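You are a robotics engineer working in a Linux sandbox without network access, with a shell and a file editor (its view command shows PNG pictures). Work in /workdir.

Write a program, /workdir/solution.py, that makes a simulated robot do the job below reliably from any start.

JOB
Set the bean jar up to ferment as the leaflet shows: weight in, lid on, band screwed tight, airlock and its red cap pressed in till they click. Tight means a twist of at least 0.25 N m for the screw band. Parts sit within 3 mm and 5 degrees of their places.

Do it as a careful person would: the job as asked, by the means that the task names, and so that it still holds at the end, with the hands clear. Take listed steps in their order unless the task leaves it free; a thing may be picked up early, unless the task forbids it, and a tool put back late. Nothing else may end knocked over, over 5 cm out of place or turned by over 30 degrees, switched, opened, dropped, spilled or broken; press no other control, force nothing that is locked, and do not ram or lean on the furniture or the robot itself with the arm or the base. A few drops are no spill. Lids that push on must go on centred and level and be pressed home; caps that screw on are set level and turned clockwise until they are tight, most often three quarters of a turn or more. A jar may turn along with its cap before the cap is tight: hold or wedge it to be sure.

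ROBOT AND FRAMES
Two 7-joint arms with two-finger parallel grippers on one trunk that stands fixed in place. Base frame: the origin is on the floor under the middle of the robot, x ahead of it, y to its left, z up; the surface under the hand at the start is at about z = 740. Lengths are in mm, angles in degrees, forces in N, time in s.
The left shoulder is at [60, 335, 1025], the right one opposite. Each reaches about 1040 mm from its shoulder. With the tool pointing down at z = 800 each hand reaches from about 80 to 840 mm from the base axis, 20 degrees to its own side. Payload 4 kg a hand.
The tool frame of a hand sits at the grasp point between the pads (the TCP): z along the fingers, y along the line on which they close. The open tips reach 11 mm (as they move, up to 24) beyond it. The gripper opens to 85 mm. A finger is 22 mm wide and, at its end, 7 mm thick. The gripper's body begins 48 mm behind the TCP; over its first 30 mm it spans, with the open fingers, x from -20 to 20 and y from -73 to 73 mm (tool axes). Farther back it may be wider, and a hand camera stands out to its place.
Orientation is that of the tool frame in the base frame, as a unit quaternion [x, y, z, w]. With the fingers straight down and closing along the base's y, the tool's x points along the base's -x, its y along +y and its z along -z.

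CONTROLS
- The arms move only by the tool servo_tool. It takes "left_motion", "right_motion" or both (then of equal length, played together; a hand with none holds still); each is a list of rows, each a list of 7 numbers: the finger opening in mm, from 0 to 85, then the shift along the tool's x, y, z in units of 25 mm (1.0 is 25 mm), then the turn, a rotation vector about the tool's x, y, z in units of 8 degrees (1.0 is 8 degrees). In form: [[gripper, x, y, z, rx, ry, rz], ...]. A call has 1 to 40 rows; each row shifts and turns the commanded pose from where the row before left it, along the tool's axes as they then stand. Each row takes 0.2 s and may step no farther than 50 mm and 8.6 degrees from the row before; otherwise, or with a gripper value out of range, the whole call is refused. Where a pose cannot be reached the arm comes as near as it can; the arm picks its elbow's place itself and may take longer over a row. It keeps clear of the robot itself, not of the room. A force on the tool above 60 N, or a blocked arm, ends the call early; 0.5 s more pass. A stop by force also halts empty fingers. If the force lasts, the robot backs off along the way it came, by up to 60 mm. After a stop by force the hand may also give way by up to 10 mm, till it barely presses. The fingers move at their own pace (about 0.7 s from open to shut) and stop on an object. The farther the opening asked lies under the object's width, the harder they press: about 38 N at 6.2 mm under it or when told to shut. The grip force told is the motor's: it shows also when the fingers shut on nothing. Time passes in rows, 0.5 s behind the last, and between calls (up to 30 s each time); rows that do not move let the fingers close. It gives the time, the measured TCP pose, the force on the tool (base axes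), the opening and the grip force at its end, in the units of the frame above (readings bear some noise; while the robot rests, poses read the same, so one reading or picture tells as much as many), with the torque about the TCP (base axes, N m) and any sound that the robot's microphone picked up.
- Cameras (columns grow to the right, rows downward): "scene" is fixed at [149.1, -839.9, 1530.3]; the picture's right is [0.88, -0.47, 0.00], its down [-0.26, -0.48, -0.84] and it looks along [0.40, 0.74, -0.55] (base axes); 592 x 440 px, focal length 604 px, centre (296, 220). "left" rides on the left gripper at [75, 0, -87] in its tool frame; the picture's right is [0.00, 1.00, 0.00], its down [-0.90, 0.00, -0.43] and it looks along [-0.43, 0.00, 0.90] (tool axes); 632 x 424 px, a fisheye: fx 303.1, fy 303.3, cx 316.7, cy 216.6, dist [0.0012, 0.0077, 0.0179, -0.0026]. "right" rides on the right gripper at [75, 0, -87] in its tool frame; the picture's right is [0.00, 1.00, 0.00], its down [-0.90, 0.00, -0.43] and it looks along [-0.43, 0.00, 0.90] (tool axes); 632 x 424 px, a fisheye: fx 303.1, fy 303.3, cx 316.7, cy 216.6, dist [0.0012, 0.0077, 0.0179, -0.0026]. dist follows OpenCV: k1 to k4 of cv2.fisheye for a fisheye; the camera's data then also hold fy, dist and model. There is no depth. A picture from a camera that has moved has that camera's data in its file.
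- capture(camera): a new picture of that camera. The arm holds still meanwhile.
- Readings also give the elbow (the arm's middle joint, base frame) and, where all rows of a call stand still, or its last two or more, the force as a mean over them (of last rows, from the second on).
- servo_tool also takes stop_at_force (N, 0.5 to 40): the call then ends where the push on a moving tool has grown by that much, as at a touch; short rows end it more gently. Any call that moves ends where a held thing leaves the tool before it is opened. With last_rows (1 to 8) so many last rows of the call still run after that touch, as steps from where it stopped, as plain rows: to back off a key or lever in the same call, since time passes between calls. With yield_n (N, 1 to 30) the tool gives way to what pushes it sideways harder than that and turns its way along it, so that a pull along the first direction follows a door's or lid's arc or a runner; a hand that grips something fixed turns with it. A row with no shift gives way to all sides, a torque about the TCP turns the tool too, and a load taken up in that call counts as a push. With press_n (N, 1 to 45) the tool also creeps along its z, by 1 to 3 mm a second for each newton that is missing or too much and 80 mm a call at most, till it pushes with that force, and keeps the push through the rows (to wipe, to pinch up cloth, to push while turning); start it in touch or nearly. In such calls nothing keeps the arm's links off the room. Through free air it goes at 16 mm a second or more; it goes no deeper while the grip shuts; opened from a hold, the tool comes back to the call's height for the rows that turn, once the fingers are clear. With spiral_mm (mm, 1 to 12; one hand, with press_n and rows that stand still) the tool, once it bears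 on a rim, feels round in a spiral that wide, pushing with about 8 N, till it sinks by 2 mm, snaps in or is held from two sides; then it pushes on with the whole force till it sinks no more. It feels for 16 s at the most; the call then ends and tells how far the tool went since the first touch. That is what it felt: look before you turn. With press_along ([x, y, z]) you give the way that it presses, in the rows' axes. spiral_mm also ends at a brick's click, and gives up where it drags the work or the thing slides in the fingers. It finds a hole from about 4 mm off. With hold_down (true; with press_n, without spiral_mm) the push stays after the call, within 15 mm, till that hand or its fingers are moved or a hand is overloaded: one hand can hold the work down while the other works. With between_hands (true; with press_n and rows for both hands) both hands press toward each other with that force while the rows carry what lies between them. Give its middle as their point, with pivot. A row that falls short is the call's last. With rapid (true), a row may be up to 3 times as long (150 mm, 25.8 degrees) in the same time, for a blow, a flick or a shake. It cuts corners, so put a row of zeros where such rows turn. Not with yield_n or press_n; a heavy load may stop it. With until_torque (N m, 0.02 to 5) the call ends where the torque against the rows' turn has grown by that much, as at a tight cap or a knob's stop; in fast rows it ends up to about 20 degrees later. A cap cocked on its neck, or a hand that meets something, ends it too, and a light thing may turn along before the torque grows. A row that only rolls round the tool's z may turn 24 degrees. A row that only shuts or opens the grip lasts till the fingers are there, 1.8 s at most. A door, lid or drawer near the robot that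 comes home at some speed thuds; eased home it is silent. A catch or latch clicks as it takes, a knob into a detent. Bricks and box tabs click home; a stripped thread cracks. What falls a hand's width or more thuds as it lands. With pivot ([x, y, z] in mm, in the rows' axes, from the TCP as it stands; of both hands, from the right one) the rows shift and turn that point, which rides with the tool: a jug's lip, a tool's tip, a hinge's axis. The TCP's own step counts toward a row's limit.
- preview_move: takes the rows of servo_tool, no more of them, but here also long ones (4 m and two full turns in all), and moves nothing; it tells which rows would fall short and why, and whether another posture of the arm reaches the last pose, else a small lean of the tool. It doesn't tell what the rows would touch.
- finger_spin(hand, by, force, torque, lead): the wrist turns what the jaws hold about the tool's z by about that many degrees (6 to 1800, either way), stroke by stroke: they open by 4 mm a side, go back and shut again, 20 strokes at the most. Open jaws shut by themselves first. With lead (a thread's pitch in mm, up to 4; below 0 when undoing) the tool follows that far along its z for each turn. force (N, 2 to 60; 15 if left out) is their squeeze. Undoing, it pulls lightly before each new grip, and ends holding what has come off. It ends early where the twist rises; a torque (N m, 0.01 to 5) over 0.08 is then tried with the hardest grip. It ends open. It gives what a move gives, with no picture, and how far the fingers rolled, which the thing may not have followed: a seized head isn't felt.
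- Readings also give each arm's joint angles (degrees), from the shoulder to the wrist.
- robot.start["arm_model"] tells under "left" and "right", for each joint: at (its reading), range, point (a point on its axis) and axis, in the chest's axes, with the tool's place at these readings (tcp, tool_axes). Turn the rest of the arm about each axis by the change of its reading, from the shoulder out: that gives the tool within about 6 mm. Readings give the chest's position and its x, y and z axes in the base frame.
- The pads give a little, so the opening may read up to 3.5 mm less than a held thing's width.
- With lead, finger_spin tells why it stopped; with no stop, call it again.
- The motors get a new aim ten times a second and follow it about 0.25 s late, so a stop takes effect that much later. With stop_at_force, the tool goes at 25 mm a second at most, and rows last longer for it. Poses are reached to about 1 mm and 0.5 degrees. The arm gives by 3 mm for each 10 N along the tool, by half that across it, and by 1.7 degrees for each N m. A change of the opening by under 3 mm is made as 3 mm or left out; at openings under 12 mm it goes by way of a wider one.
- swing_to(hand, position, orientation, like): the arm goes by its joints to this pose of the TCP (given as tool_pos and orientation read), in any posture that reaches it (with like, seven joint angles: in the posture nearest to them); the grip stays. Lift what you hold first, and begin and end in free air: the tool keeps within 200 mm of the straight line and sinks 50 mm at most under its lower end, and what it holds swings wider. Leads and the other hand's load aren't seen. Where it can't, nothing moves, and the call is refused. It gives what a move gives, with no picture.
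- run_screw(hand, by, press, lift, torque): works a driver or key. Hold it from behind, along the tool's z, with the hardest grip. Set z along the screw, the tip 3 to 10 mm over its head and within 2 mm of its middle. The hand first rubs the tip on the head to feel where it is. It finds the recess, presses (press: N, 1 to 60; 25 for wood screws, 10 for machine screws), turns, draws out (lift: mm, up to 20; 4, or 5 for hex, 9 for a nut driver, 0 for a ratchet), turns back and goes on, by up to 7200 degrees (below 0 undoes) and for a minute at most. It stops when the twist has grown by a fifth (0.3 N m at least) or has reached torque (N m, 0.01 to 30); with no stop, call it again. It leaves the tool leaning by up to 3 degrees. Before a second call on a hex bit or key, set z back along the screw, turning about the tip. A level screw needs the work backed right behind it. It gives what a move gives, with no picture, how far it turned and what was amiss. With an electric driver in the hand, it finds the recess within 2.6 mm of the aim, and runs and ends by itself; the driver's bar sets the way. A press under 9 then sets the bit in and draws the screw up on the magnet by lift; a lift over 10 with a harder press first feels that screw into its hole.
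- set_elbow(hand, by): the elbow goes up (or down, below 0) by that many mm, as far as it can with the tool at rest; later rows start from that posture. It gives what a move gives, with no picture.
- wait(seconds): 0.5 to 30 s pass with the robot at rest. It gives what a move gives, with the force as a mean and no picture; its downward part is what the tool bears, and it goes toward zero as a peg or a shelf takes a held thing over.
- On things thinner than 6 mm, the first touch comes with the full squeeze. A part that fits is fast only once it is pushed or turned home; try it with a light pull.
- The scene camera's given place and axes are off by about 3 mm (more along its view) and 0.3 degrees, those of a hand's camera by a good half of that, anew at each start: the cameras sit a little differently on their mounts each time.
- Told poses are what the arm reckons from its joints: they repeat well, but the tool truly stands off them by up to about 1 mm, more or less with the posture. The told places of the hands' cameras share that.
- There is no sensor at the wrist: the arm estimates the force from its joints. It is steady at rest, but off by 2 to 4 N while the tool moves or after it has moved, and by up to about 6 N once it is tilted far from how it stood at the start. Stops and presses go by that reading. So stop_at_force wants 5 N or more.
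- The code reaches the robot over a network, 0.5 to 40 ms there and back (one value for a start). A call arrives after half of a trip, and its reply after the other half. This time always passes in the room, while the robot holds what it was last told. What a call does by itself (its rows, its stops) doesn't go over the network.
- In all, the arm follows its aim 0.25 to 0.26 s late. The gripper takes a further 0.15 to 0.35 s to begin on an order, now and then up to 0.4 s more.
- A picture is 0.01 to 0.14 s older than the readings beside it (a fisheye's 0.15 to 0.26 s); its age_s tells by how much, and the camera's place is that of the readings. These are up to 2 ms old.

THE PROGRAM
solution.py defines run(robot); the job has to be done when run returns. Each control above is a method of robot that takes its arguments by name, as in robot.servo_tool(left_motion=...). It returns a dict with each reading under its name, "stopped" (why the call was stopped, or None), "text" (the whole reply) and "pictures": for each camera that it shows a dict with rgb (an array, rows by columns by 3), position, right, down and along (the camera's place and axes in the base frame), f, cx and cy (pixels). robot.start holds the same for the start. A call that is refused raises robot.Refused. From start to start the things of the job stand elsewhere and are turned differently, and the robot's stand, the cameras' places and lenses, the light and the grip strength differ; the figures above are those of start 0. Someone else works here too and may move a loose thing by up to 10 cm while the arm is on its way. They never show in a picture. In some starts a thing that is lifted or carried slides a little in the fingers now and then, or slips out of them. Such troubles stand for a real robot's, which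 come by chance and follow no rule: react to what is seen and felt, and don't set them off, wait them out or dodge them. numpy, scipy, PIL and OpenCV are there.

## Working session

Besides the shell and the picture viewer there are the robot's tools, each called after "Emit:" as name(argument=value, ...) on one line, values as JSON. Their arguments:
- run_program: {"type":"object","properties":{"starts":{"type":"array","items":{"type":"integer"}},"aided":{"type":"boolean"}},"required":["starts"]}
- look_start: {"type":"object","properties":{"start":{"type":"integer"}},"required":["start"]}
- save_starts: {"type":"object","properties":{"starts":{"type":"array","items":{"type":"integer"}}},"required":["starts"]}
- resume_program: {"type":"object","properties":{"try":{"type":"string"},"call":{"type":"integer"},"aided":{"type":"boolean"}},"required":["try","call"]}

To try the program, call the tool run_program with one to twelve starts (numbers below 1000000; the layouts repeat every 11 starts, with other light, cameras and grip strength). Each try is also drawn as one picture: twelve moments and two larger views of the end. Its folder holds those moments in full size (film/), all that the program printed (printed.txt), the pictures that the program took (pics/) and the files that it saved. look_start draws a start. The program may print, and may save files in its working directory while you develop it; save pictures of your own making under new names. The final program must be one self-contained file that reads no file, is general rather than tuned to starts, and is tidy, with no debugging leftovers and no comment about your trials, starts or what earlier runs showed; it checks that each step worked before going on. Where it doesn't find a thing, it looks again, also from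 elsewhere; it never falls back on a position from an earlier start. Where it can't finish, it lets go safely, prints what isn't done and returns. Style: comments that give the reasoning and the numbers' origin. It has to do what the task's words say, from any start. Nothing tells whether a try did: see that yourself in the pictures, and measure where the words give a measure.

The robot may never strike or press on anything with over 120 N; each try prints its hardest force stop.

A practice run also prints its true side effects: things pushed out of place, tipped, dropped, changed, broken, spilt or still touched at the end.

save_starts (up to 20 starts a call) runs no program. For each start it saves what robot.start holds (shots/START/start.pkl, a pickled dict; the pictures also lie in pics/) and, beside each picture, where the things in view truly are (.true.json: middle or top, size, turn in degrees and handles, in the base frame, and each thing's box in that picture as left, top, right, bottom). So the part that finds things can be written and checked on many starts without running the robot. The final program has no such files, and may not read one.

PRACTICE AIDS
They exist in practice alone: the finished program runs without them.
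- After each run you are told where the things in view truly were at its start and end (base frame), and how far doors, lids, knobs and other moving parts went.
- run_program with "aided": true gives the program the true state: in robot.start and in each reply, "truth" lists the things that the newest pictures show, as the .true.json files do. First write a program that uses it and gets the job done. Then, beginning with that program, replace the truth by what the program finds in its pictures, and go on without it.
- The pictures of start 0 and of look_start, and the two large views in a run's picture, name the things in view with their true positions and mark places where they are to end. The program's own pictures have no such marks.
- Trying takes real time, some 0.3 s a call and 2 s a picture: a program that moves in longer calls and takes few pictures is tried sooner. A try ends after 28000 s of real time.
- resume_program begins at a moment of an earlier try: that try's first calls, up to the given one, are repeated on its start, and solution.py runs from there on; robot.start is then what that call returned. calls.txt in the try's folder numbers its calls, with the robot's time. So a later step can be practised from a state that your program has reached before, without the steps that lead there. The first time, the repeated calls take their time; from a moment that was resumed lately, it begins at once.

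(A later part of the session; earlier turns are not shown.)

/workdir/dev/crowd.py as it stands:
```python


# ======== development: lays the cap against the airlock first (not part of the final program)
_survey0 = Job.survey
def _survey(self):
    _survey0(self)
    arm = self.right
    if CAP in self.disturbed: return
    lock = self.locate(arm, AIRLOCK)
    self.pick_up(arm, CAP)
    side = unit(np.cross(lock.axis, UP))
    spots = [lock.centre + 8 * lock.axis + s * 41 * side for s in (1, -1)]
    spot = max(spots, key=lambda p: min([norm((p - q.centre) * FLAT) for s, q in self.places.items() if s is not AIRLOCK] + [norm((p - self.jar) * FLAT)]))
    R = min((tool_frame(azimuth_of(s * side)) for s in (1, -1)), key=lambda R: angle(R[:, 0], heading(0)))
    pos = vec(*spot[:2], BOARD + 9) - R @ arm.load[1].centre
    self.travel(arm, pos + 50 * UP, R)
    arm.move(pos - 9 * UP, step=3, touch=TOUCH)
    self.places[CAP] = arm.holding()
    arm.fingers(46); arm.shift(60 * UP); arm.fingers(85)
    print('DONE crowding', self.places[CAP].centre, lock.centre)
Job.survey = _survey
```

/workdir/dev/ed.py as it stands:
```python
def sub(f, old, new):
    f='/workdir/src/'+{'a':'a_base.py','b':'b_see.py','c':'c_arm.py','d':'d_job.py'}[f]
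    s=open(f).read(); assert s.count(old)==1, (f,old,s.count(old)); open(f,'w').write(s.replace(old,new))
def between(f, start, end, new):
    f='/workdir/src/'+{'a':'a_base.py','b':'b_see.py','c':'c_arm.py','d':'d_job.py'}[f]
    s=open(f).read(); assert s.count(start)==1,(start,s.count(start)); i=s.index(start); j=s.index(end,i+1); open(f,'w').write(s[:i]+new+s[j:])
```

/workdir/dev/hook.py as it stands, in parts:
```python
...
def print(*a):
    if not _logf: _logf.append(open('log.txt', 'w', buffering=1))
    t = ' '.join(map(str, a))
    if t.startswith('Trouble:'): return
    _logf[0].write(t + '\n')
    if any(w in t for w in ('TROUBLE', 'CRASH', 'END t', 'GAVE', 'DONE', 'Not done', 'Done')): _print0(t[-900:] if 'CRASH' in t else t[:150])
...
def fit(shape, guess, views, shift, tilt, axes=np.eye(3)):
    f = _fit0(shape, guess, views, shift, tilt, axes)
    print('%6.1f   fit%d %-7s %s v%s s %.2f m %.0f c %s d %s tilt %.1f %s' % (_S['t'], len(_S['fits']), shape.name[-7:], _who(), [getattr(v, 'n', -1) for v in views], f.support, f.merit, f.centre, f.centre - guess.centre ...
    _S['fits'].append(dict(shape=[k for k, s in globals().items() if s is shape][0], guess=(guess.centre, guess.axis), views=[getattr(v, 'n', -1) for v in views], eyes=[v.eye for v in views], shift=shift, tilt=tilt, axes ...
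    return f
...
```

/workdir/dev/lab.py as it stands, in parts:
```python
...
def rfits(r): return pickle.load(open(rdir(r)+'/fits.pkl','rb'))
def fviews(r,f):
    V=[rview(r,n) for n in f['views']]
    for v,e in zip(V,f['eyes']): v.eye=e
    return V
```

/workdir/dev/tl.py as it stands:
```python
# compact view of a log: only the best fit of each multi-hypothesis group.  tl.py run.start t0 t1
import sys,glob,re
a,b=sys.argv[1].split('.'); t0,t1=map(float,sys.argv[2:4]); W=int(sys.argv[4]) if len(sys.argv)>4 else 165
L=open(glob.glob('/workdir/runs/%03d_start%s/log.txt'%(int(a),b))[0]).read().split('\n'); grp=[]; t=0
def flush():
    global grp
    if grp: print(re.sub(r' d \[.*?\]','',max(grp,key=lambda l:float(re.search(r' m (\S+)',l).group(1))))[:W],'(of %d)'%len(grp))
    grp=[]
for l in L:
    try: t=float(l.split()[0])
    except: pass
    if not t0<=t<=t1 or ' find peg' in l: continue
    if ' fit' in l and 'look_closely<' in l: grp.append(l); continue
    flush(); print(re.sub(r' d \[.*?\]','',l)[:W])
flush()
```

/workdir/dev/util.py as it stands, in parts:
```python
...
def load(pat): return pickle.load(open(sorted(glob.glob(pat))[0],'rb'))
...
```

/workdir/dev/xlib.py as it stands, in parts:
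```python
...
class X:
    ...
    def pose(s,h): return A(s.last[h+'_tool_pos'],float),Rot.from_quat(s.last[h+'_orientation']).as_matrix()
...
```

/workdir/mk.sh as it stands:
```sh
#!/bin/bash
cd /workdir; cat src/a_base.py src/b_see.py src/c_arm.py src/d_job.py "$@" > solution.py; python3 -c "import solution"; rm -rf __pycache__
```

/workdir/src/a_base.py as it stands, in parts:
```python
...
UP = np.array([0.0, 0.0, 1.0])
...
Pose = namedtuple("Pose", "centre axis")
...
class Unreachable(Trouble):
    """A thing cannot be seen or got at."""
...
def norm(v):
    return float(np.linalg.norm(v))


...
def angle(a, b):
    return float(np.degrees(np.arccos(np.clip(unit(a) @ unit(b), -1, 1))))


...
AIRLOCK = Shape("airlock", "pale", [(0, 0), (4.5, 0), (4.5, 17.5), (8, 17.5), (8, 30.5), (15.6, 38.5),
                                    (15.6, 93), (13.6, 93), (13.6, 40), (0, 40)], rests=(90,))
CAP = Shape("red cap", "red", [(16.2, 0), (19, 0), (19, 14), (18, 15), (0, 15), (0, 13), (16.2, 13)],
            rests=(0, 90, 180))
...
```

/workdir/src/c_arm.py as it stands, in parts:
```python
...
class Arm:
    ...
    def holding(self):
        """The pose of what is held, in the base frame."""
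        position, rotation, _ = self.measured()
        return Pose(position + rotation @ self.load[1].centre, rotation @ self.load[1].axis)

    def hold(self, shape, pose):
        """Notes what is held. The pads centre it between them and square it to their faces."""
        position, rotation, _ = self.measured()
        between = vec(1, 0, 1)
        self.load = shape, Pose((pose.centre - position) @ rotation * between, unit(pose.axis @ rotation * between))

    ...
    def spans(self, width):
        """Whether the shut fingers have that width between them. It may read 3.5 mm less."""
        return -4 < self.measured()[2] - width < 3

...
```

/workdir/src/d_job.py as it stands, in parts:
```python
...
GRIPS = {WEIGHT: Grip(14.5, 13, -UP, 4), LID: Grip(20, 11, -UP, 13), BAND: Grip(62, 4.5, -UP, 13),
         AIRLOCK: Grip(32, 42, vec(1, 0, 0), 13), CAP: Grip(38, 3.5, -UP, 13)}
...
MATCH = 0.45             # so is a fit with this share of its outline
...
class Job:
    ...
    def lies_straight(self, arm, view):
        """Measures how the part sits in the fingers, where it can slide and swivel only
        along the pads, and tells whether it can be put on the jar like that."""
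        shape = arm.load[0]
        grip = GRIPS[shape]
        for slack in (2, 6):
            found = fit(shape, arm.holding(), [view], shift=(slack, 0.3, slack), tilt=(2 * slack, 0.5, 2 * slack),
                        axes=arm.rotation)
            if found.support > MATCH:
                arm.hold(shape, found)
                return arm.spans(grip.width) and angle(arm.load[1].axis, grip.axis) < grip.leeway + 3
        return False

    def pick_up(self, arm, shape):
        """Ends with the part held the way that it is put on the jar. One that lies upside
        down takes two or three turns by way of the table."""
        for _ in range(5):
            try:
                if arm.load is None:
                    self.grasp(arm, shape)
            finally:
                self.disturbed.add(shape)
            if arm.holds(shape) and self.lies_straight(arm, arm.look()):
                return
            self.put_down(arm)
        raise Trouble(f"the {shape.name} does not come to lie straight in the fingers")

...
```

View /workdir/view/a.png

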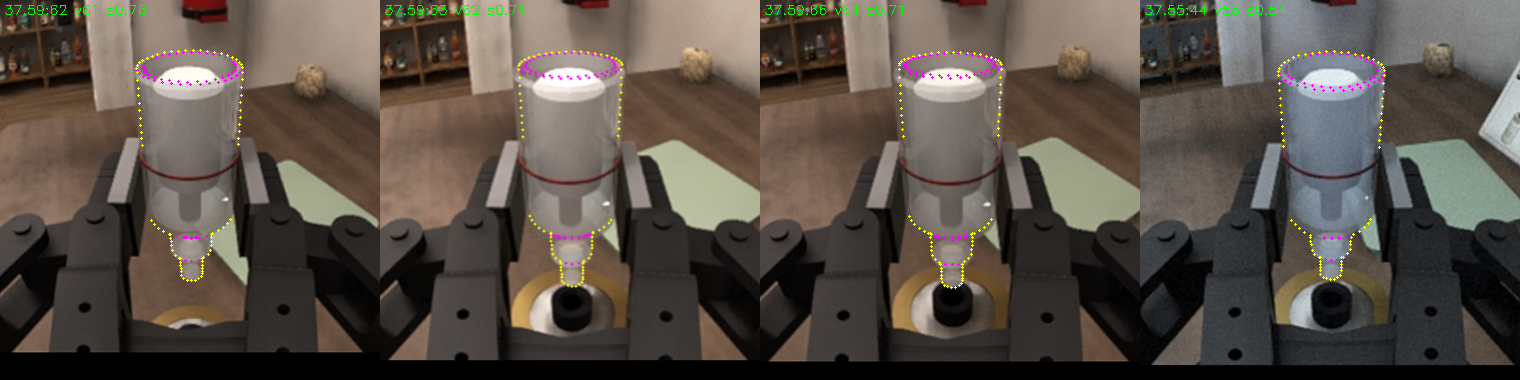

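```bash
cd /workdir && cat dev/lab.py | head -40; nproc; cat > dev/t10.py <<'E'
from lab import *
import multiprocessing as mp
NM={'WEIGHT':'pickle weight','LID':'vented lid','BAND':'screw band','CAP':'airlock cap','AIRLOCK':'airlock'}
def work(r):
    out=[]
    try: F=rfits(r)
    except Exception: return out
    seen=set()
    for k,f in enumerate(F):
        if not f['who'].startswith('lies_straight') or f['views'][0] in seen: continue
        seen.add(f['views'][0])
        V=fviews(r,f); t=V[0].truth.get(NM[f['shape']])
        if not t: continue
        sh=globals()[f['shape']]; res=[]
        for s in (0.5,2,6):
            p=fit(sh,Pose(*f['guess']),V,(s,0.3,s),(2*s,0.5,2*s),f['axes'])
            res.append([p.support,p.merit,*((p.centre-t['centre'])@f['axes']),angle(p.axis,UP)-t['tilt']])
        out.append((r,k,f['shape'],f['who'],(f['guess'][0]-t['centre'])@f['axes'],np.array(res)))
    return out
if __name__=='__main__':
    R=['%d.%s'%(int(d.split('/')[-1][:3]),d.split('start')[-1]) for n in (28,29,33,35,37) for d in sorted(glob.glob('/workdir/runs/%03d_*'%n))]
    with mp.Pool() as P: O=sum(P.map(work,R),[])
    pickle.dump(O,open('/tmp/t10.pkl','wb')); print(len(O))
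E
cd dev && (cd .. && ./mk.sh) && OMP_NUM_THREADS=1 OPENBLAS_NUM_THREADS=1 timeout 560 python3 t10.py
```

```text
import sys; sys.path.insert(0,'/workdir/dev')
from util import *
for f in sorted(glob.glob('/workdir/src/[a-c]_*.py')): exec(compile(open(f).read(),f,'exec'))
np.set_printoptions(precision=2,suppress=True,linewidth=200)
def hands_of(r,cam): return [(A(r[h+'_tool_pos'],float),Rot.from_quat(r[h+'_orientation']).as_matrix(),r[h+'_gripper_width']) for h in (cam,'left' if cam=='right' else 'right')]
_st={}
def start(n):
    if n not in _st: _st[n]=pickle.load(open('/workdir/shots/%d/start.pkl'%n,'rb'))
    return _st[n]
def sview(n,cam,err=None): s=start(n); return View(s['pictures'][cam],hands_of(s,cam),err,None)
def oview(pat,n=9,err=None):
    f=sorted(glob.glob('/workdir/runs/'+pat+'*'))[0]; d=pickle.load(open(f,'rb')); cam=f.split('/')[-1].split('_')[1]
    v=View(d['pic'],hands_of(d['read'],cam),err,sview(n,cam).cast); v.truth={t['name']:t for t in d['truth'] or []}; return v
def draw(v,items,size=None,z=3,label=''):
    im=np.ascontiguousarray(v.picture['rgb'][...,::-1]); sh,po=items[0]
    c=v.project(po.centre); size=size or 75
    x0,y0=int(c[0]-size),int(c[1]-size)
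    im=cv2.warpAffine(im,np.float32([[z,0,-z*x0],[0,z,-z*y0]]),(int(2*size*z),int(2*size*z)),flags=cv2.INTER_CUBIC)
    for sh,po in items:
        F=frame_of(po.axis); p,ac,dk,ct=sh.edges((v.eye-po.centre)@F); P=po.centre+p@F.T; ok=v.sees(P)
        for q,k in zip((v.project(P[ok])-[x0,y0])*z,ct[ok]): cv2.circle(im,(int(round(q[0])),int(round(q[1]))),1,(0,255,255) if k else (255,0,255),-1)
    cv2.putText(im,label,(4,14),0,.45,(0,255,0),1)
    return im
def rdir(r):
    r=str(r); a,_,b=r.partition('.')
    return sorted(glob.glob('/workdir/runs/%03d_'%int(a)+('start'+b if b else '*')))[0]
def rview(r,n):
    d=pickle.load(open(rdir(r)+'/v%03d.pkl'%n,'rb')); d['pic']['rgb']=cv2.imdecode(d['pic']['rgb'],1)
    v=View(d['pic'],d['hands'],d['mount'],d['cast']); v.truth=d['truth']; v.who=d['who']; v.load=d['load']; v.side=d['side']; v.n=n; return v
def rfits(r): return pickle.load(open(rdir(r)+'/fits.pkl','rb'))
def fviews(r,f):
    V=[rview(r,n) for n in f['views']]
    for v,e in zip(V,f['eyes']): v.eye=e
    return V
2
499
```

```bash
cd /workdir/dev && cat > t11.py <<'E'
import pickle,numpy as np,collections
np.set_printoptions(precision=1,suppress=True,linewidth=200)
O=pickle.load(open('/tmp/t10.pkl','rb'))
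G=collections.defaultdict(list)
for r,k,sh,who,g,res in O: G[sh,'pick' if 'pick' in who else 'jar'].append((r,k,g,res))
def rule(res,pen,idx):
    c=[i for i in idx if res[i,0]>.45]
    return max(c,key=lambda i:res[i,1]-pen*i) if c else None
for key,L in sorted(G.items()):
    line='%-8s %-4s n%3d '%(*key,len(L))
    for name,f in (('now',lambda res:1 if res[1,0]>.45 else 2 if res[2,0]>.45 else None),('01',lambda res:rule(res,0,(0,1,2))),('p3',lambda res:rule(res,3,(0,1,2))),('p8',lambda res:rule(res,8,(0,1,2)))):
        E=np.array([res[f(res),2:] for r,k,g,res in L if f(res) is not None])
        line+='| %s n%d rms %s big %d '%(name,len(E),np.sqrt((E**2).mean(0))[[0,2,3]],(np.abs(E[:,[0,2]]).max(1)>2.2).sum())
    print(line)
for key,L in sorted(G.items()):
    for r,k,g,res in L:
        if np.abs(res[1,[2,4]]).max()>2.2 or res[1,0]<.45 or np.abs(res[rule(res,3,(0,1,2)) or 0,[2,4]]).max()>2.2: print(key,r,k,'guess',g[[0,2]],' / '.join('s%.2f m%.0f %s'%(x[0],x[1],x[[2,4,5]]) for x in res))
E
python3 t11.py
```

```text
AIRLOCK  jar  n 77 | now n76 rms [1.  1.6 1.7] big 9 | 01 n76 rms [0.9 1.3 1.4] big 4 | p3 n76 rms [0.9 1.3 1.4] big 4 | p8 n76 rms [0.9 1.3 1.4] big 4 
AIRLOCK  pick n 52 | now n52 rms [0.8 0.9 1.1] big 1 | 01 n52 rms [0.8 0.8 1.1] big 1 | p3 n52 rms [0.8 0.7 1.1] big 1 | p8 n52 rms [0.8 0.8 1.1] big 1 
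BAND     jar  n 43 | now n43 rms [0.6 0.6 0.4] big 0 | 01 n43 rms [0.6 0.6 0.4] big 0 | p3 n43 rms [0.6 0.6 0.4] big 0 | p8 n43 rms [0.6 0.6 0.4] big 0 
BAND     pick n 43 | now n43 rms [0.6 0.6 0.3] big 0 | 01 n43 rms [0.6 0.6 0.3] big 0 | p3 n43 rms [0.6 0.6 0.3] big 0 | p8 n43 rms [0.6 0.6 0.3] big 0 
CAP      jar  n 50 | now n50 rms [0.6 0.9 1.1] big 0 | 01 n50 rms [0.6 0.8 1. ] big 0 | p3 n50 rms [0.5 0.7 0.9] big 0 | p8 n50 rms [0.5 0.7 0.9] big 0 
CAP      pick n 50 | now n50 rms [0.4 0.6 1. ] big 0 | 01 n50 rms [0.5 0.5 0.9] big 0 | p3 n50 rms [0.4 0.6 0.9] big 0 | p8 n50 rms [0.4 0.5 0.9] big 0 
LID      jar  n 43 | now n43 rms [0.6 0.7 0.7] big 0 | 01 n43 rms [0.6 0.7 0.7] big 0 | p3 n43 rms [0.6 0.7 0.7] big 0 | p8 n43 rms [0.6 0.6 0.8] big 0 
LID      pick n 43 | now n43 rms [0.6 0.7 0.7] big 0 | 01 n43 rms [0.6 0.7 0.7] big 0 | p3 n43 rms [0.5 0.6 0.6] big 0 | p8 n43 rms [0.5 0.5 0.6] big 0 
WEIGHT   jar  n 44 | now n44 rms [0.6 1.1 0.4] big 2 | 01 n44 rms [0.5 1.1 0.4] big 2 | p3 n44 rms [0.6 1.  0.4] big 2 | p8 n44 rms [0.6 0.9 0.4] big 2 
WEIGHT   pick n 54 | now n54 rms [0.8 0.8 1.3] big 2 | 01 n54 rms [0.6 0.7 0.7] big 0 | p3 n54 rms [0.5 0.6 0.5] big 0 | p8 n54 rms [0.5 0.5 0.5] big 0 
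('AIRLOCK', 'jar') 33.45 64 guess [ 36.1 -18.2] s0.11 m-78 [ 35.8 -18.3 -19.7] / s0.13 m-75 [ 36.9 -17.4 -13.8] / s0.13 m-69 [ 40.  -19.9 -13.5]
('AIRLOCK', 'jar') 37.59 63 guess [-0.7  1.2] s0.76 m50 [-0.7  1.1  0.9] / s0.71 m27 [-1.4  4.3  3.6] / s0.69 m22 [-1.8  4.8  3.9]
('AIRLOCK', 'jar') 37.59 65 guess [-2.1  4.4] s0.68 m20 [-2.2  4.5  4. ] / s0.68 m28 [-1.8  2.8  2. ] / s0.79 m51 [-1.5  1.8  1.4]
('AIRLOCK', 'jar') 37.59 66 guess [-1.3  2.1] s0.68 m32 [-1.4  1.8  2. ] / s0.71 m27 [-1.9  4.2  4.8] / s0.73 m31 [-2.1  4.6  5.1]
('AIRLOCK', 'jar') 37.59 68 guess [-2.   4.1] s0.65 m15 [-1.9  4.2  4.5] / s0.66 m18 [-1.9  4.2  4.2] / s0.70 m37 [-1.2  1.7  1.6]
('AIRLOCK', 'jar') 37.59 69 guess [-2.5  4. ] s0.70 m24 [-2.5  4.1  4.8] / s0.74 m33 [-2.6  4.4  5.1] / s0.74 m33 [-2.7  4.5  5.2]
('AIRLOCK', 'jar') 37.59 71 guess [-2.7  4.8] s0.67 m18 [-2.9  4.6  4.5] / s0.66 m15 [-2.8  4.3  4.1] / s0.74 m41 [-2.   1.6  1.4]
('AIRLOCK', 'jar') 37.59 72 guess [-2.6  4.5] s0.73 m28 [-2.7  4.5  4.5] / s0.72 m26 [-2.8  4.7  4.7] / s0.72 m26 [-2.8  4.8  4.8]
('AIRLOCK', 'jar') 37.59 74 guess [-2.5  4.6] s0.65 m12 [-2.   4.8  4.1] / s0.67 m15 [-1.9  4.8  3.8] / s0.66 m13 [-1.9  4.7  3.7]
('AIRLOCK', 'jar') 37.59 75 guess [-2.1  4.8] s0.73 m27 [-2.2  4.7  4. ] / s0.73 m27 [-2.2  4.7  4.2] / s0.72 m26 [-2.2  4.7  4.2]
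('AIRLOCK', 'pick') 37.59 57 guess [-1.  1.] s0.66 m16 [-1.   1.1  0.5] / s0.76 m37 [-2.4  2.5 -0.4] / s0.73 m30 [-2.8  3.5 -1.8]
('WEIGHT', 'jar') 35.54 14 guess [ 0.1 -2.5] s1.00 m73 [ 0.1 -2.5  0.4] / s1.00 m70 [ 0.1 -2.6  0.3] / s1.00 m71 [ 0.1 -2.6  0.3]
('WEIGHT', 'jar') 37.55 21 guess [ 0.9 -6.3] s0.59 m9 [ 2.  -5.8  0.2] / s0.97 m64 [ 1.4 -2.7  0.5] / s0.95 m62 [ 0.8 -1.3  0.1]
('WEIGHT', 'pick') 28.16 12 guess [-0.1 -0.6] s1.00 m59 [-0.3 -0.6  0.2] / s0.72 m17 [-2.9 -1.   5. ] / s0.69 m17 [-3.7  0.7  5.7]
('WEIGHT', 'pick') 29.24 13 guess [ 2.8 -6.7] s0.65 m15 [ 3.1 -6.5 -0.6] / s0.81 m43 [ 2.5 -3.1  0.8] / s0.97 m64 [ 1.6 -0.8  1.1]
```

```bash
cd /workdir/dev && python3 - <<'E'
from ed import *
between('d','''        shape = arm.load[0]
        grip = GRIPS[shape]
        for slack''','    def pick_up','''        shape = arm.load[0]
        grip = GRIPS[shape]
        fits = {slack: fit(shape, arm.holding(), [view], shift=(slack, 0.3, slack), tilt=(2 * slack, 0.5, 2 * slack),
                           axes=arm.rotation) for slack in (0.5, 2, 6)}
        # Mostly it has not moved, so a looser fit has to earn its slack with that many more edge points.
        found = fits[max(fits, key=lambda slack: fits[slack].merit - slack)]
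        if found.support < MATCH:
            return False
        arm.hold(shape, found)
        return arm.spans(grip.width) and angle(arm.load[1].axis, grip.axis) < grip.leeway + 3

''')
E
cat >> crowd.py <<'E'
_plan1 = Job.plan_grasp
def _plan2(self, arm, shape, pose):
    if shape is AIRLOCK and CAP in self.places and norm(self.places[CAP].centre - pose.centre) < 50: raise Unreachable('forced')
    return _plan1(self, arm, shape, pose)
Job.plan_grasp = _plan2
E
cd ..; ./mk.sh dev/hook.py dev/crowd.py
```

```text
(no output)
```

Emit:
run_program(starts=[59,60], aided=true)

```text
start 59: the program ran to its end; ended at 487 s after 328 calls; force stops 0; side effects: none; picture: runs/038_start59/film.png
truly, at the start (base frame, mm): bean jar middle [661.0, -13.0, 807.0], turned -105.0 degrees; pickle weight middle [766.0, 251.0, 761.0], turned 171.0 degrees; vented lid middle [582.0, 176.0, 759.0], turned 99.0 degrees; screw band middle [727.0, 125.0, 757.0], turned 172.0 degrees; airlock middle [710.0, -279.0, 764.0], turned 137.0 degrees; airlock cap middle [793.0, -138.0, 752.0], turned -126.0 degrees; pale green peg board middle [676.0, -231.0, 754.0], turned -96.0 degrees; pale green board middle [680.0, 164.0, 744.0], turned -79.0 degrees
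truly, at the end (base frame, mm): bean jar middle [662.0, -14.0, 807.0], turned -106.0 degrees; pickle weight middle [663.0, -14.0, 855.0], turned 162.0 degrees; vented lid middle [662.0, -14.0, 880.0], turned 98.0 degrees; screw band middle [662.0, -14.0, 871.0], turned -14.0 degrees; airlock middle [662.0, -14.0, 920.0], turned -110.0 degrees; airlock cap middle [662.0, -14.0, 964.0], turned -131.0 degrees; pale green peg board middle [676.0, -231.0, 754.0], turned -96.0 degrees; pale green board middle [680.0, 164.0, 744.0], turned -79.0 degrees
  39.6 #23 TROUBLE grasp<pick_up: the red cap is no longer where it was
Done: the jar is set up to ferment.
END t 487 calls 328 pics 72

start 60: the program ran to its end; ended at 585 s after 405 calls; force stops 0; side effects: none; picture: runs/038_start60/film.png
truly, at the start (base frame, mm): bean jar middle [710.0, -114.0, 807.0], turned -80.0 degrees; pickle weight middle [864.0, 28.0, 759.0], turned -165.0 degrees; vented lid middle [710.0, 179.0, 759.0], turned 178.0 degrees; screw band middle [682.0, 24.0, 757.0], turned -164.0 degrees; airlock middle [711.0, -376.0, 764.0], turned 42.0 degrees; airlock cap middle [781.0, -325.0, 755.0], turned 180.0 degrees
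truly, at the end (base frame, mm): bean jar middle [711.0, -116.0, 807.0], turned -81.0 degrees; pickle weight middle [712.0, -115.0, 855.0], turned 92.0 degrees; vented lid middle [712.0, -115.0, 880.0], turned 172.0 degrees; screw band middle [711.0, -116.0, 871.0], turned 21.0 degrees; airlock middle [712.0, -115.0, 921.0], turned -100.0 degrees; airlock cap middle [712.0, -115.0, 964.0], turned 169.0 degrees; pale green peg board middle [742.0, -282.0, 754.0], turned -89.0 degrees; pale green board middle [746.0, 110.0, 744.0], turned -90.0 degrees
DONE crowding [678.9 -400.0 757.6] [711.7 -375.9 763.6]
 167.1 #120 TROUBLE grasp<pick_up: the weight slipped out of the fingers
 369.4 #247 TROUBLE grasp<pick_up: forced
Done: the jar is set up to ferment.
END t 585 calls 405 pics 87
```

```bash
cd /workdir && ./mk.sh dev/hook.py && rm -rf src_v4 && cp -r src src_v4
```

```text
(no output)
```

Emit:
run_program(starts=[61,62,63,64,65,66,67,68,69,70,71,72], aided=true)

```text
start 61: the program ran to its end; ended at 461 s after 311 calls; force stops 0; side effects: none; picture: runs/039_start61/film.png
truly, at the start (base frame, mm): bean jar middle [660.0, -59.0, 807.0], turned -81.0 degrees; pickle weight middle [616.0, 89.0, 761.0], turned -116.0 degrees; vented lid middle [758.0, 255.0, 759.0], turned 121.0 degrees; screw band middle [604.0, 188.0, 757.0], turned -15.0 degrees; airlock middle [646.0, -342.0, 764.0], turned 5.0 degrees; airlock cap middle [607.0, -228.0, 755.0], turned 135.0 degrees; pale green board middle [689.0, 171.0, 744.0], turned -93.0 degrees; pale green peg board middle [696.0, -240.0, 754.0], turned -90.0 degrees
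truly, at the end (base frame, mm): bean jar middle [661.0, -57.0, 807.0], turned -81.0 degrees; pickle weight middle [662.0, -57.0, 855.0], turned -116.0 degrees; vented lid middle [662.0, -56.0, 880.0], turned 141.0 degrees; screw band middle [661.0, -57.0, 871.0], turned 160.0 degrees; airlock middle [662.0, -56.0, 921.0], turned -98.0 degrees; airlock cap middle [662.0, -56.0, 964.0], turned 146.0 degrees; pale green peg board middle [696.0, -240.0, 754.0], turned -90.0 degrees; pale green board middle [689.0, 171.0, 744.0], turned -93.0 degrees
Done: the jar is set up to ferment.
END t 461 calls 311 pics 68

start 62: the program ran to its end; ended at 810 s after 567 calls; force stops 0; side effects: none; picture: runs/039_start62/film.png
truly, at the start (base frame, mm): bean jar middle [711.0, 39.0, 807.0], turned -110.0 degrees; pickle weight middle [845.0, 106.0, 758.0], turned -99.0 degrees; vented lid middle [707.0, 261.0, 759.0], turned 72.0 degrees; screw band middle [655.0, 170.0, 757.0], turned -171.0 degrees; airlock middle [706.0, -254.0, 764.0], turned 56.0 degrees; airlock cap middle [625.0, -151.0, 753.0], turned -80.0 degrees
truly, at the end (base frame, mm): bean jar middle [712.0, 39.0, 807.0], turned -109.0 degrees; pickle weight middle [711.0, 39.0, 855.0], turned -15.0 degrees; vented lid middle [712.0, 39.0, 880.0], turned 59.0 degrees; screw band middle [712.0, 39.0, 871.0], turned 3.0 degrees; airlock middle [712.0, 39.0, 921.0], turned -82.0 degrees; airlock cap middle [712.0, 39.0, 964.0], turned -80.0 degrees; pale green board middle [727.0, 203.0, 744.0], turned -86.0 degrees; pale green peg board middle [746.0, -190.0, 754.0], turned -90.0 degrees
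  99.5 #68 TROUBLE grasp<pick_up: the weight slipped out of the fingers
 361.9 #230 TROUBLE travel<travel: the airlock slipped out of the fingers
 477.3 #316 TROUBLE locate<grasp: the airlock is not made out anywhere
 584.7 #389 TROUBLE travel<travel: the airlock slipped out of the fingers
 623.6 #418 TROUBLE swing<travel: the airlock slipped out of the fingers
Done: the jar is set up to ferment.
END t 810 calls 567 pics 137

start 63: the program ran to its end; ended at 498 s after 348 calls; force stops 0; side effects: none; picture: runs/039_start63/film.png
truly, at the start (base frame, mm): bean jar middle [677.0, -80.0, 807.0], turned -83.0 degrees; pickle weight middle [707.0, 84.0, 761.0], turned 102.0 degrees; vented lid middle [785.0, 209.0, 759.0], turned 65.0 degrees; screw band middle [583.0, 75.0, 755.0], turned -46.0 degrees; airlock middle [651.0, -363.0, 764.0], turned -16.0 degrees; airlock cap middle [713.0, -303.0, 755.0], turned -138.0 degrees; pale green peg board middle [689.0, -265.0, 754.0], turned -96.0 degrees
truly, at the end (base frame, mm): bean jar middle [678.0, -78.0, 807.0], turned -84.0 degrees; pickle weight middle [679.0, -79.0, 855.0], turned 101.0 degrees; vented lid middle [678.0, -78.0, 880.0], turned 54.0 degrees; screw band middle [678.0, -78.0, 871.0], turned 108.0 degrees; airlock middle [678.0, -78.0, 920.0], turned -100.0 degrees; airlock cap middle [678.0, -78.0, 964.0], turned -139.0 degrees; pale green peg board middle [689.0, -265.0, 754.0], turned -96.0 degrees; pale green board middle [698.0, 146.0, 744.0], turned -91.0 degrees
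Done: the jar is set up to ferment.
END t 498 calls 348 pics 69

start 64: the program ran to its end; ended at 532 s after 370 calls; force stops 0; side effects: none; picture: runs/039_start64/film.png
truly, at the start (base frame, mm): bean jar middle [690.0, -15.0, 807.0], turned -83.0 degrees; pickle weight middle [703.0, 149.0, 761.0], turned -20.0 degrees; vented lid middle [732.0, 269.0, 759.0], turned 105.0 degrees; screw band middle [604.0, 129.0, 757.0], turned -35.0 degrees; airlock middle [575.0, -248.0, 764.0], turned 36.0 degrees; airlock cap middle [662.0, -167.0, 755.0], turned -97.0 degrees; pale green board middle [664.0, 196.0, 744.0], turned -78.0 degrees; pale green peg board middle [681.0, -251.0, 754.0], turned -97.0 degrees
truly, at the end (base frame, mm): bean jar middle [682.0, -15.0, 807.0], turned -88.0 degrees; pickle weight middle [684.0, -15.0, 855.0], turned -84.0 degrees; vented lid middle [682.0, -15.0, 880.0], turned 86.0 degrees; screw band middle [682.0, -15.0, 871.0], turned 134.0 degrees; airlock middle [682.0, -14.0, 921.0], turned -114.0 degrees; airlock cap middle [682.0, -14.0, 964.0], turned -131.0 degrees; pale green board middle [664.0, 196.0, 744.0], turned -78.0 degrees; pale green peg board middle [681.0, -251.0, 754.0], turned -97.0 degrees
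  98.7 #67 TROUBLE grasp<pick_up: the weight is no longer where it was
Done: the jar is set up to ferment.
END t 532 calls 370 pics 75

start 65: the program ran to its end; ended at 528 s after 364 calls; force stops 0; side effects: none; picture: runs/039_start65/film.png
truly, at the start (base frame, mm): bean jar middle [723.0, -169.0, 807.0], turned -66.0 degrees; pickle weight middle [623.0, 40.0, 758.0], turned 5.0 degrees; vented lid middle [740.0, 145.0, 759.0], turned -100.0 degrees; screw band middle [765.0, -12.0, 757.0], turned -171.0 degrees; airlock middle [716.0, -359.0, 764.0], turned 43.0 degrees; airlock cap middle [695.0, -267.0, 755.0], turned -155.0 degrees
truly, at the end (base frame, mm): bean jar middle [723.0, -170.0, 807.0], turned -65.0 degrees; pickle weight middle [724.0, -170.0, 855.0], turned -20.0 degrees; vented lid middle [723.0, -169.0, 880.0], turned -100.0 degrees; screw band middle [723.0, -170.0, 872.0], turned 31.0 degrees; airlock middle [723.0, -169.0, 920.0], turned -121.0 degrees; airlock cap middle [723.0, -169.0, 964.0], turned -167.0 degrees; pale green peg board middle [743.0, -339.0, 754.0], turned -89.0 degrees
  95.0 #69 TROUBLE look<pick_up: the weight slipped out of the fingers
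 317.5 #206 TROUBLE look<pick_up: the airlock slipped out of the fingers
 319.0 #208 TROUBLE fingers<recover: the left arm was stopped: stopped in row 1 (right hand): the held thing left the tool; the commanded pose is now 
Done: the jar is set up to ferment.
END t 528 calls 364 pics 75

start 66: the program ran to its end; ended at 496 s after 345 calls; force stops 0; side effects: none; picture: runs/039_start66/film.png
truly, at the start (base frame, mm): bean jar middle [660.0, -24.0, 807.0], turned -70.0 degrees; pickle weight middle [619.0, 216.0, 761.0], turned -174.0 degrees; vented lid middle [674.0, 282.0, 759.0], turned 83.0 degrees; screw band middle [584.0, 119.0, 755.0], turned -170.0 degrees; airlock middle [653.0, -143.0, 764.0], turned -107.0 degrees; airlock cap middle [732.0, -229.0, 755.0], turned -171.0 degrees; pale green peg board middle [685.0, -196.0, 754.0], turned -95.0 degrees
truly, at the end (base frame, mm): bean jar middle [660.0, -23.0, 807.0], turned -68.0 degrees; pickle weight middle [659.0, -23.0, 855.0], turned 177.0 degrees; vented lid middle [660.0, -23.0, 880.0], turned 52.0 degrees; screw band middle [660.0, -23.0, 871.0], turned -35.0 degrees; airlock middle [660.0, -23.0, 920.0], turned -109.0 degrees; airlock cap middle [660.0, -23.0, 964.0], turned 159.0 degrees; pale green peg board middle [685.0, -196.0, 754.0], turned -95.0 degrees; pale green board middle [698.0, 182.0, 744.0], turned -99.0 degrees
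Done: the jar is set up to ferment.
END t 496 calls 345 pics 69

start 67: the program ran to its end; ended at 483 s after 332 calls; force stops 0; side effects: none; picture: runs/039_start67/film.png
truly, at the start (base frame, mm): bean jar middle [657.0, -66.0, 807.0], turned -110.0 degrees; pickle weight middle [725.0, 83.0, 761.0], turned -40.0 degrees; vented lid middle [785.0, 191.0, 759.0], turned 16.0 degrees; screw band middle [577.0, 122.0, 757.0], turned 121.0 degrees; airlock middle [648.0, -342.0, 764.0], turned 165.0 degrees; airlock cap middle [740.0, -255.0, 755.0], turned 86.0 degrees; pale green peg board middle [654.0, -258.0, 754.0], turned -102.0 degrees
truly, at the end (base frame, mm): bean jar middle [658.0, -64.0, 807.0], turned -109.0 degrees; pickle weight middle [659.0, -64.0, 855.0], turned -38.0 degrees; vented lid middle [657.0, -64.0, 880.0], turned -1.0 degrees; screw band middle [658.0, -64.0, 871.0], turned -73.0 degrees; airlock middle [657.0, -64.0, 920.0], turned -98.0 degrees; airlock cap middle [657.0, -64.0, 964.0], turned 77.0 degrees; pale green peg board middle [654.0, -258.0, 754.0], turned -102.0 degrees; pale green board middle [689.0, 114.0, 744.0], turned -93.0 degrees
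Done: the jar is set up to ferment.
END t 483 calls 332 pics 69

start 68: the program ran to its end; ended at 772 s after 467 calls; force stops 0; side effects: none; picture: runs/039_start68/film.png
truly, at the start (base frame, mm): bean jar middle [729.0, -91.0, 807.0], turned -74.0 degrees; pickle weight middle [770.0, 90.0, 761.0], turned -16.0 degrees; vented lid middle [627.0, 19.0, 756.0], turned -161.0 degrees; screw band middle [669.0, 142.0, 757.0], turned 18.0 degrees; airlock middle [743.0, -195.0, 764.0], turned -109.0 degrees; airlock cap middle [708.0, -350.0, 755.0], turned 172.0 degrees; pale green board middle [746.0, 110.0, 744.0], turned -90.0 degrees
truly, at the end (base frame, mm): bean jar middle [728.0, -91.0, 807.0], turned -73.0 degrees; pickle weight middle [727.0, -91.0, 855.0], turned -5.0 degrees; vented lid middle [728.0, -90.0, 880.0], turned -1.0 degrees; screw band middle [728.0, -91.0, 871.0], turned -11.0 degrees; airlock middle [728.0, -90.0, 920.0], turned -121.0 degrees; airlock cap middle [728.0, -90.0, 964.0], turned 164.0 degrees; pale green peg board middle [730.0, -272.0, 754.0], turned -94.0 degrees; pale green board middle [746.0, 110.0, 744.0], turned -90.0 degrees
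 387.7 #237 TROUBLE tighten<manage: the band has not come tight
 466.2 #245 TROUBLE tighten<manage: the band has not come tight
 567.0 #307 TROUBLE swing<travel: the airlock slipped out of the fingers
 661.8 #383 TROUBLE travel<hover: the red cap slipped out of the fingers
Done: the jar is set up to ferment.
END t 772 calls 467 pics 95

start 69: the program ran to its end; ended at 524 s after 372 calls; force stops 0; side effects: none; picture: runs/039_start69/film.png
truly, at the start (base frame, mm): bean jar middle [675.0, -85.0, 807.0], turned -100.0 degrees; pickle weight middle [702.0, 56.0, 761.0], turned -118.0 degrees; vented lid middle [761.0, 174.0, 759.0], turned -16.0 degrees; screw band middle [581.0, 15.0, 755.0], turned -164.0 degrees; airlock middle [677.0, -331.0, 764.0], turned 150.0 degrees; airlock cap middle [600.0, -197.0, 755.0], turned 26.0 degrees; pale green board middle [697.0, 91.0, 744.0], turned -92.0 degrees
truly, at the end (base frame, mm): bean jar middle [675.0, -86.0, 807.0], turned -101.0 degrees; pickle weight middle [676.0, -86.0, 855.0], turned -121.0 degrees; vented lid middle [675.0, -86.0, 880.0], turned -11.0 degrees; screw band middle [675.0, -86.0, 871.0], turned -32.0 degrees; airlock middle [675.0, -86.0, 920.0], turned -111.0 degrees; airlock cap middle [675.0, -86.0, 964.0], turned 13.0 degrees; pale green peg board middle [647.0, -282.0, 754.0], turned -97.0 degrees; pale green board middle [697.0, 91.0, 744.0], turned -92.0 degrees
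 169.6 #131 TROUBLE check_seat<stack: the lid does not sit on the jar as it should
Done: the jar is set up to ferment.
END t 524 calls 372 pics 79

start 70: the program ran to its end; ended at 612 s after 419 calls; force stops 0; side effects: none; picture: runs/039_start70/film.png
truly, at the start (base frame, mm): bean jar middle [661.0, -13.0, 807.0], turned -105.0 degrees; pickle weight middle [766.0, 251.0, 761.0], turned 171.0 degrees; vented lid middle [582.0, 176.0, 759.0], turned 99.0 degrees; screw band middle [727.0, 125.0, 757.0], turned 172.0 degrees; airlock middle [710.0, -279.0, 764.0], turned 137.0 degrees; airlock cap middle [793.0, -138.0, 752.0], turned -126.0 degrees; pale green peg board middle [676.0, -231.0, 754.0], turned -96.0 degrees
truly, at the end (base frame, mm): bean jar middle [662.0, -15.0, 807.0], turned -102.0 degrees; pickle weight middle [663.0, -15.0, 855.0], turned 169.0 degrees; vented lid middle [662.0, -15.0, 880.0], turned 102.0 degrees; screw band middle [662.0, -15.0, 871.0], turned -19.0 degrees; airlock middle [662.0, -15.0, 920.0], turned 59.0 degrees; airlock cap middle [662.0, -15.0, 964.0], turned -63.0 degrees; pale green peg board middle [676.0, -231.0, 754.0], turned -96.0 degrees; pale green board middle [680.0, 164.0, 744.0], turned -79.0 degrees
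 172.2 #131 TROUBLE grasp<pick_up: the fingers met something on their way to the screw band
 176.1 #134 TROUBLE travel<close_views: the left arm did not get where it was sent
 329.5 #212 TROUBLE travel<travel: the airlock slipped out of the fingers
Done: the jar is set up to ferment.
END t 612 calls 419 pics 89

start 71: the program ran to its end; ended at 541 s after 370 calls; force stops 0; side effects: none; picture: runs/039_start71/film.png
truly, at the start (base frame, mm): bean jar middle [710.0, -114.0, 807.0], turned -80.0 degrees; pickle weight middle [864.0, 28.0, 759.0], turned -165.0 degrees; vented lid middle [710.0, 179.0, 759.0], turned 178.0 degrees; screw band middle [682.0, 24.0, 757.0], turned -164.0 degrees; airlock middle [711.0, -376.0, 764.0], turned 42.0 degrees; airlock cap middle [781.0, -325.0, 755.0], turned 180.0 degrees; pale green peg board middle [742.0, -282.0, 754.0], turned -89.0 degrees
truly, at the end (base frame, mm): bean jar middle [710.0, -113.0, 807.0], turned -83.0 degrees; pickle weight middle [711.0, -113.0, 855.0], turned 103.0 degrees; vented lid middle [710.0, -112.0, 880.0], turned 176.0 degrees; screw band middle [710.0, -113.0, 871.0], turned 22.0 degrees; airlock middle [710.0, -112.0, 920.0], turned -110.0 degrees; airlock cap middle [710.0, -112.0, 964.0], turned 169.0 degrees; pale green peg board middle [742.0, -282.0, 754.0], turned -89.0 degrees; pale green board middle [746.0, 110.0, 744.0], turned -90.0 degrees
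Done: the jar is set up to ferment.
END t 541 calls 370 pics 74

start 72: the program ran to its end; ended at 499 s after 348 calls; force stops 0; side effects: none; picture: runs/039_start72/film.png
truly, at the start (base frame, mm): bean jar middle [660.0, -59.0, 807.0], turned -81.0 degrees; pickle weight middle [616.0, 89.0, 761.0], turned -116.0 degrees; vented lid middle [758.0, 255.0, 759.0], turned 121.0 degrees; screw band middle [604.0, 188.0, 757.0], turned -15.0 degrees; airlock middle [646.0, -342.0, 764.0], turned 5.0 degrees; airlock cap middle [607.0, -228.0, 755.0], turned 135.0 degrees; pale green peg board middle [696.0, -240.0, 754.0], turned -90.0 degrees; pale green board middle [689.0, 171.0, 744.0], turned -93.0 degrees
truly, at the end (base frame, mm): bean jar middle [660.0, -56.0, 807.0], turned -80.0 degrees; pickle weight middle [660.0, -57.0, 855.0], turned -117.0 degrees; vented lid middle [659.0, -56.0, 880.0], turned 112.0 degrees; screw band middle [660.0, -56.0, 871.0], turned 160.0 degrees; airlock middle [659.0, -56.0, 921.0], turned -97.0 degrees; airlock cap middle [659.0, -56.0, 964.0], turned 146.0 degrees; pale green peg board middle [696.0, -240.0, 754.0], turned -90.0 degrees; pale green board middle [689.0, 171.0, 744.0], turned -93.0 degrees
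Done: the jar is set up to ferment.
END t 498 calls 348 pics 69
```

```bash
cd /workdir && python3 dev/tl.py 39.68 175 520 260 | grep -v "find " | cut -c1-330; echo; grep -h finger_spin runs/039_start65/log.txt runs/035_start54/log.txt | cut -c1-330; python3 dev/tl.py 39.65 205 275 200 | grep -v "find "
```

```text
 177.2   DESCENT lid foot [0.0 0.5 882.6] -> [-0.4 -0.3 869.8]
 186.1   fit62 lid     check_seat<stack v[32, 33] s 0.91 m 173 c [469.5 -50.5 881.4] tilt 0.3 err [0.5 0.5 0.4]
 191.2   fit63 ew band look_closely<locate v[34, 35] s 0.86 m 277 c [668.9 142.9 757.4] tilt 0.5 err [-0.1 0.9 0.4] (of 1)
 191.2   grasp screw band pos [668.9 142.9 771.0] cam az -20 lean 0 askew 0 width 62 (0.1 s)
 196.3   fit64 ew band grasp<pick_up v[36] s 0.84 m 120 c [668.7 142.6 756.8] tilt 0.0 err [-0.3 0.6 -0.2]
 200.1   fit65 ew band grasp<pick_up v[37] s 0.93 m 183 c [668.6 142.4 757.0] tilt 0.2 err [-0.4 0.4 0.0]
 204.4   fit66 ew band lies_straight<pick_up v[38] s 0.98 m 170 c [669.5 143.5 811.6] tilt 0.2 err [-0.5 0.5 0.6]
 204.4   fit67 ew band lies_straight<pick_up v[38] s 0.97 m 165 c [669.6 143.4 811.8] tilt 0.2 err [-0.4 0.4 0.8]
 204.4   fit68 ew band lies_straight<pick_up v[38] s 0.97 m 165 c [669.6 143.4 811.8] tilt 0.2 err [-0.4 0.4 0.8]
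 208.5   fit69 ew band lies_straight<hover v[39] s 0.26 m -26 c [411.1 -27.9 924.7] tilt 0.8 err [-1.9 1.1 -7.3]
 208.5   fit70 ew band lies_straight<hover v[39] s 0.97 m 181 c [412.8 -28.4 931.8] tilt 0.6 err [-0.2 0.6 -0.2]
 208.5   fit71 ew band lies_straight<hover v[39] s 0.98 m 174 c [413.0 -28.5 932.1] tilt 0.4 err [-0.0 0.5 0.1]
 208.5   fit72 grommet sight_jar<aim v[39] s 0.41 m -2 c [473.2 -50.5 885.0] tilt 0.0 err [0.2 0.5 1.0] tt 20
 215.5   DESCENT screw band foot [-0.1 -0.8 899.2] -> [0.5 -1.2 875.0]
 219.3   fit73 ew band lies_straight<hover v[40] s 0.97 m 176 c [417.4 -29.6 923.6] tilt 0.7 err [0.4 0.4 0.6] tt 1
 219.3   fit74 ew band lies_straight<hover v[40] s 0.97 m 176 c [417.5 -29.6 923.7] tilt 0.7 err [0.5 0.4 0.7] tt 1
 219.3   fit75 ew band lies_straight<hover v[40] s 0.97 m 173 c [417.5 -29.6 923.7] tilt 0.7 err [0.5 0.4 0.7] tt 1
 219.3   fit76 grommet sight_jar<aim v[40] s 0.55 m -4 c [472.9 -51.4 885.0] tilt 0.0 err [-0.1 -0.4 2.0] tt 21
 226.2   DESCENT screw band foot [-0.2 -0.3 900.0] -> [0.1 -0.3 875.4]
 230.9   fit77 ew band lies_straight<hover v[41] s 0.98 m 179 c [417.6 -31.2 923.6] tilt 1.4 err [-0.4 0.8 0.6] tt 1
 230.9   fit78 ew band lies_straight<hover v[41] s 0.97 m 176 c [417.6 -31.2 923.6] tilt 1.4 err [-0.4 0.8 0.6] tt 1
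 230.9   fit79 ew band lies_straight<hover v[41] s 0.97 m 176 c [417.6 -31.2 923.6] tilt 1.5 err [-0.4 0.8 0.6] tt 1
 230.9   fit80 grommet sight_jar<aim v[41] s 0.51 m -6 c [472.5 -51.0 885.0] tilt 0.0 err [-0.5 0.0 2.0] tt 21
 238.2   DESCENT screw band foot [-0.7 0.2 899.7] -> [-1.3 -0.2 874.1]
 242.3   fit81 ew band lies_straight<hover v[42] s 0.97 m 178 c [416.6 -29.3 925.0] tilt 1.2 err [-0.4 -0.3 1.0] tt 1
 242.3   fit82 ew band lies_straight<hover v[42] s 0.97 m 179 c [416.6 -29.3 925.0] tilt 1.2 err [-0.4 -0.3 1.0] tt 1
 242.3   fit83 ew band lies_straight<hover v[42] s 0.97 m 179 c [416.6 -29.3 925.0] tilt 1.2 err [-0.4 -0.3 1.0] tt 1
 242.3   fit84 grommet sight_jar<aim v[42] s 0.53 m -9 c [472.3 -51.0 885.0] tilt 0.0 err [0.3 0.0 2.0] tt 18
 249.1   DESCENT screw band foot [-0.0 -1.3 900.5] -> [0.7 -1.4 875.4]
 253.1   fit85 ew band lies_straight<hover v[43] s 0.98 m 174 c [415.9 -30.1 923.3] tilt 1.3 err [-0.1 -0.1 0.3] tt 1
 253.1   fit86 ew band lies_straight<hover v[43] s 0.98 m 173 c [415.9 -30.1 923.4] tilt 1.3 err [-0.1 -0.1 0.4] tt 1
 253.1   fit87 ew band lies_straight<hover v[43] s 0.98 m 173 c [415.9 -30.1 923.4] tilt 1.3 err [-0.1 -0.1 0.4] tt 1
 253.1   fit88 grommet sight_jar<aim v[43] s 0.57 m -4 c [472.4 -51.1 885.0] tilt 0.0 err [0.4 -0.1 2.0] tt 16
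 259.8   DESCENT screw band foot [0.6 1.2 899.6] -> [0.4 0.8 875.5]
 263.8   fit89 ew band lies_straight<hover v[44] s 0.97 m 174 c [416.0 -30.2 923.6] tilt 1.5 err [0.0 0.8 0.6] tt 1
 263.8   fit90 ew band lies_straight<hover v[44] s 0.97 m 171 c [416.0 -30.2 923.6] tilt 1.5 err [0.0 0.8 0.6] tt 1
 263.8   fit91 ew band lies_straight<hover v[44] s 0.97 m 174 c [416.0 -30.2 923.6] tilt 1.5 err [0.0 0.8 0.6] tt 1
 263.8   fit92 grommet sight_jar<aim v[44] s 0.53 m -6 c [472.2 -51.2 885.0] tilt 0.0 err [0.2 -0.2 2.0] tt 16
 270.4   DESCENT screw band foot [-2.0 -0.7 900.2] -> [-1.2 -0.3 873.8]
 274.5   fit93 ew band lies_straight<hover v[45] s 0.98 m 175 c [415.3 -30.1 923.9] tilt 1.6 err [0.3 -0.1 0.9] tt 2
 274.5   fit94 ew band lies_straight<hover v[45] s 0.97 m 174 c [415.3 -30.1 923.9] tilt 1.6 err [0.3 -0.1 0.9] tt 2
 274.5   fit95 ew band lies_straight<hover v[45] s 0.97 m 171 c [415.3 -30.1 923.9] tilt 1.6 err [0.3 -0.1 0.9] tt 2
 274.5   fit96 grommet sight_jar<aim v[45] s 0.55 m -4 c [472.5 -51.0 885.0] tilt 0.0 err [0.5 -0.0 2.0] tt 19
 281.4   DESCENT screw band foot [0.9 -1.1 899.6] -> [0.0 -0.1 875.3]
 285.4   fit97 ew band lies_straight<hover v[46] s 0.98 m 176 c [416.0 -31.1 923.3] tilt 2.0 err [-0.0 -0.1 0.3] tt 2
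 285.4   fit98 ew band lies_straight<hover v[46] s 0.97 m 178 c [416.0 -31.1 923.2] tilt 2.1 err [-0.0 -0.1 0.2] tt 2
 285.4   fit99 ew band lies_straight<hover v[46] s 0.97 m 179 c [416.0 -31.1 923.2] tilt 2.1 err [-0.0 -0.1 0.2] tt 2
 285.4   fit100 grommet sight_jar<aim v[46] s 0.49 m -12 c [472.6 -51.1 885.0] tilt 0.0 err [0.6 -0.1 2.0] tt 19
 292.2   DESCENT screw band foot [-0.8 1.2 900.1] -> [-1.0 0.8 874.9]
 296.4   fit101 ew band lies_straight<hover v[47] s 0.97 m 176 c [416.1 -30.0 924.2] tilt 2.4 err [0.1 -0.0 0.2] tt 2
 296.4   fit102 ew band lies_straight<hover v[47] s 0.97 m 174 c [416.1 -30.0 924.2] tilt 2.4 err [0.1 -0.0 0.2] tt 2
 296.4   fit103 ew band lies_straight<hover v[47] s 0.97 m 176 c [416.1 -30.0 924.2] tilt 2.4 err [0.1 -0.0 0.2] tt 2
 296.4   fit104 grommet sight_jar<aim v[47] s 0.53 m -6 c [472.4 -51.0 885.0] tilt 0.0 err [0.4 -0.0 2.0] tt 16
 303.8   DESCENT screw band foot [-1.3 -2.6 900.5] -> [-0.9 -0.9 869.7]
 312.9   fit105 ew band check_seat<stack v[48, 49] s 0.72 m 168 c [471.7 -51.3 881.0] tilt 0.8 err [-0.3 0.7 -0.0] tt 1
 384.1 #234 l finger_spin tighten<manage pos [469.4 -51.4 894.2] F [-1.0 -0.1 -0.8] w 75.6 J [21, 49, -45, 73, 35, 71, 133] |  |  900.0
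 387.7 #237 TROUBLE tighten<manage: the band has not come tight
 462.4 #242 l finger_spin tighten<manage pos [470.0 -52.3 886.1] F [-1.4 1.1 0.4] w 75.6 J [20, 50, -46, 75, 35, 69, 133] |  |  900.0
 466.2 #245 TROUBLE tighten<manage: the band has not come tight
 489.9 #250 l finger_spin tighten<manage pos [472.0 -52.6 893.5] F [-0.8 -1.3 -1.4] w 75.2 J [44, 42, 2, 74, -1, 64, -44] | the twist at the wrist rose to the torque asked for |  31.0
 499.1   fit106 ew band check_seat<tighten v[50, 51] s 0.76 m 182 c [470.1 -52.1 872.1] tilt 0.3 err [0.1 0.9 1.1]

 268.6 #174 l finger_spin tighten<manage pos [480.4 -40.7 888.1] F [-1.8 0.6 1.3] w 75.2 J [26, 46, -31, 74, 24, 67, 92] | the twist at the wrist rose to the torque asked for |  532.0
 247.8 #156 l finger_spin tighten<manage pos [470.5 -40.9 887.6] F [-0.8 1.4 0.1] w 75.1 J [25, 45, -32, 76, 25, 66, 96] | the twist at the wrist rose to the torque asked for |  532.0
 209.8   DESCENT screw band foot [0.6 -0.3 900.3] -> [-0.1 -0.4 868.0]
 219.0   fit70 ew band check_seat<stack v[39, 40] s 0.76 m 161 c [480.5 -41.1 877.7] tilt 0.1 err [0.5 -0.1 -0.3]
 268.6 #174 l finger_spin tighten<manage pos [480.4 -40.7 888.1] F [-1.8 0.6 1.3] w 75.2 J [26, 46, -31, 74, 24, 67, 92] | the twist at the wrist rose to the torque asked for |  532.0
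```

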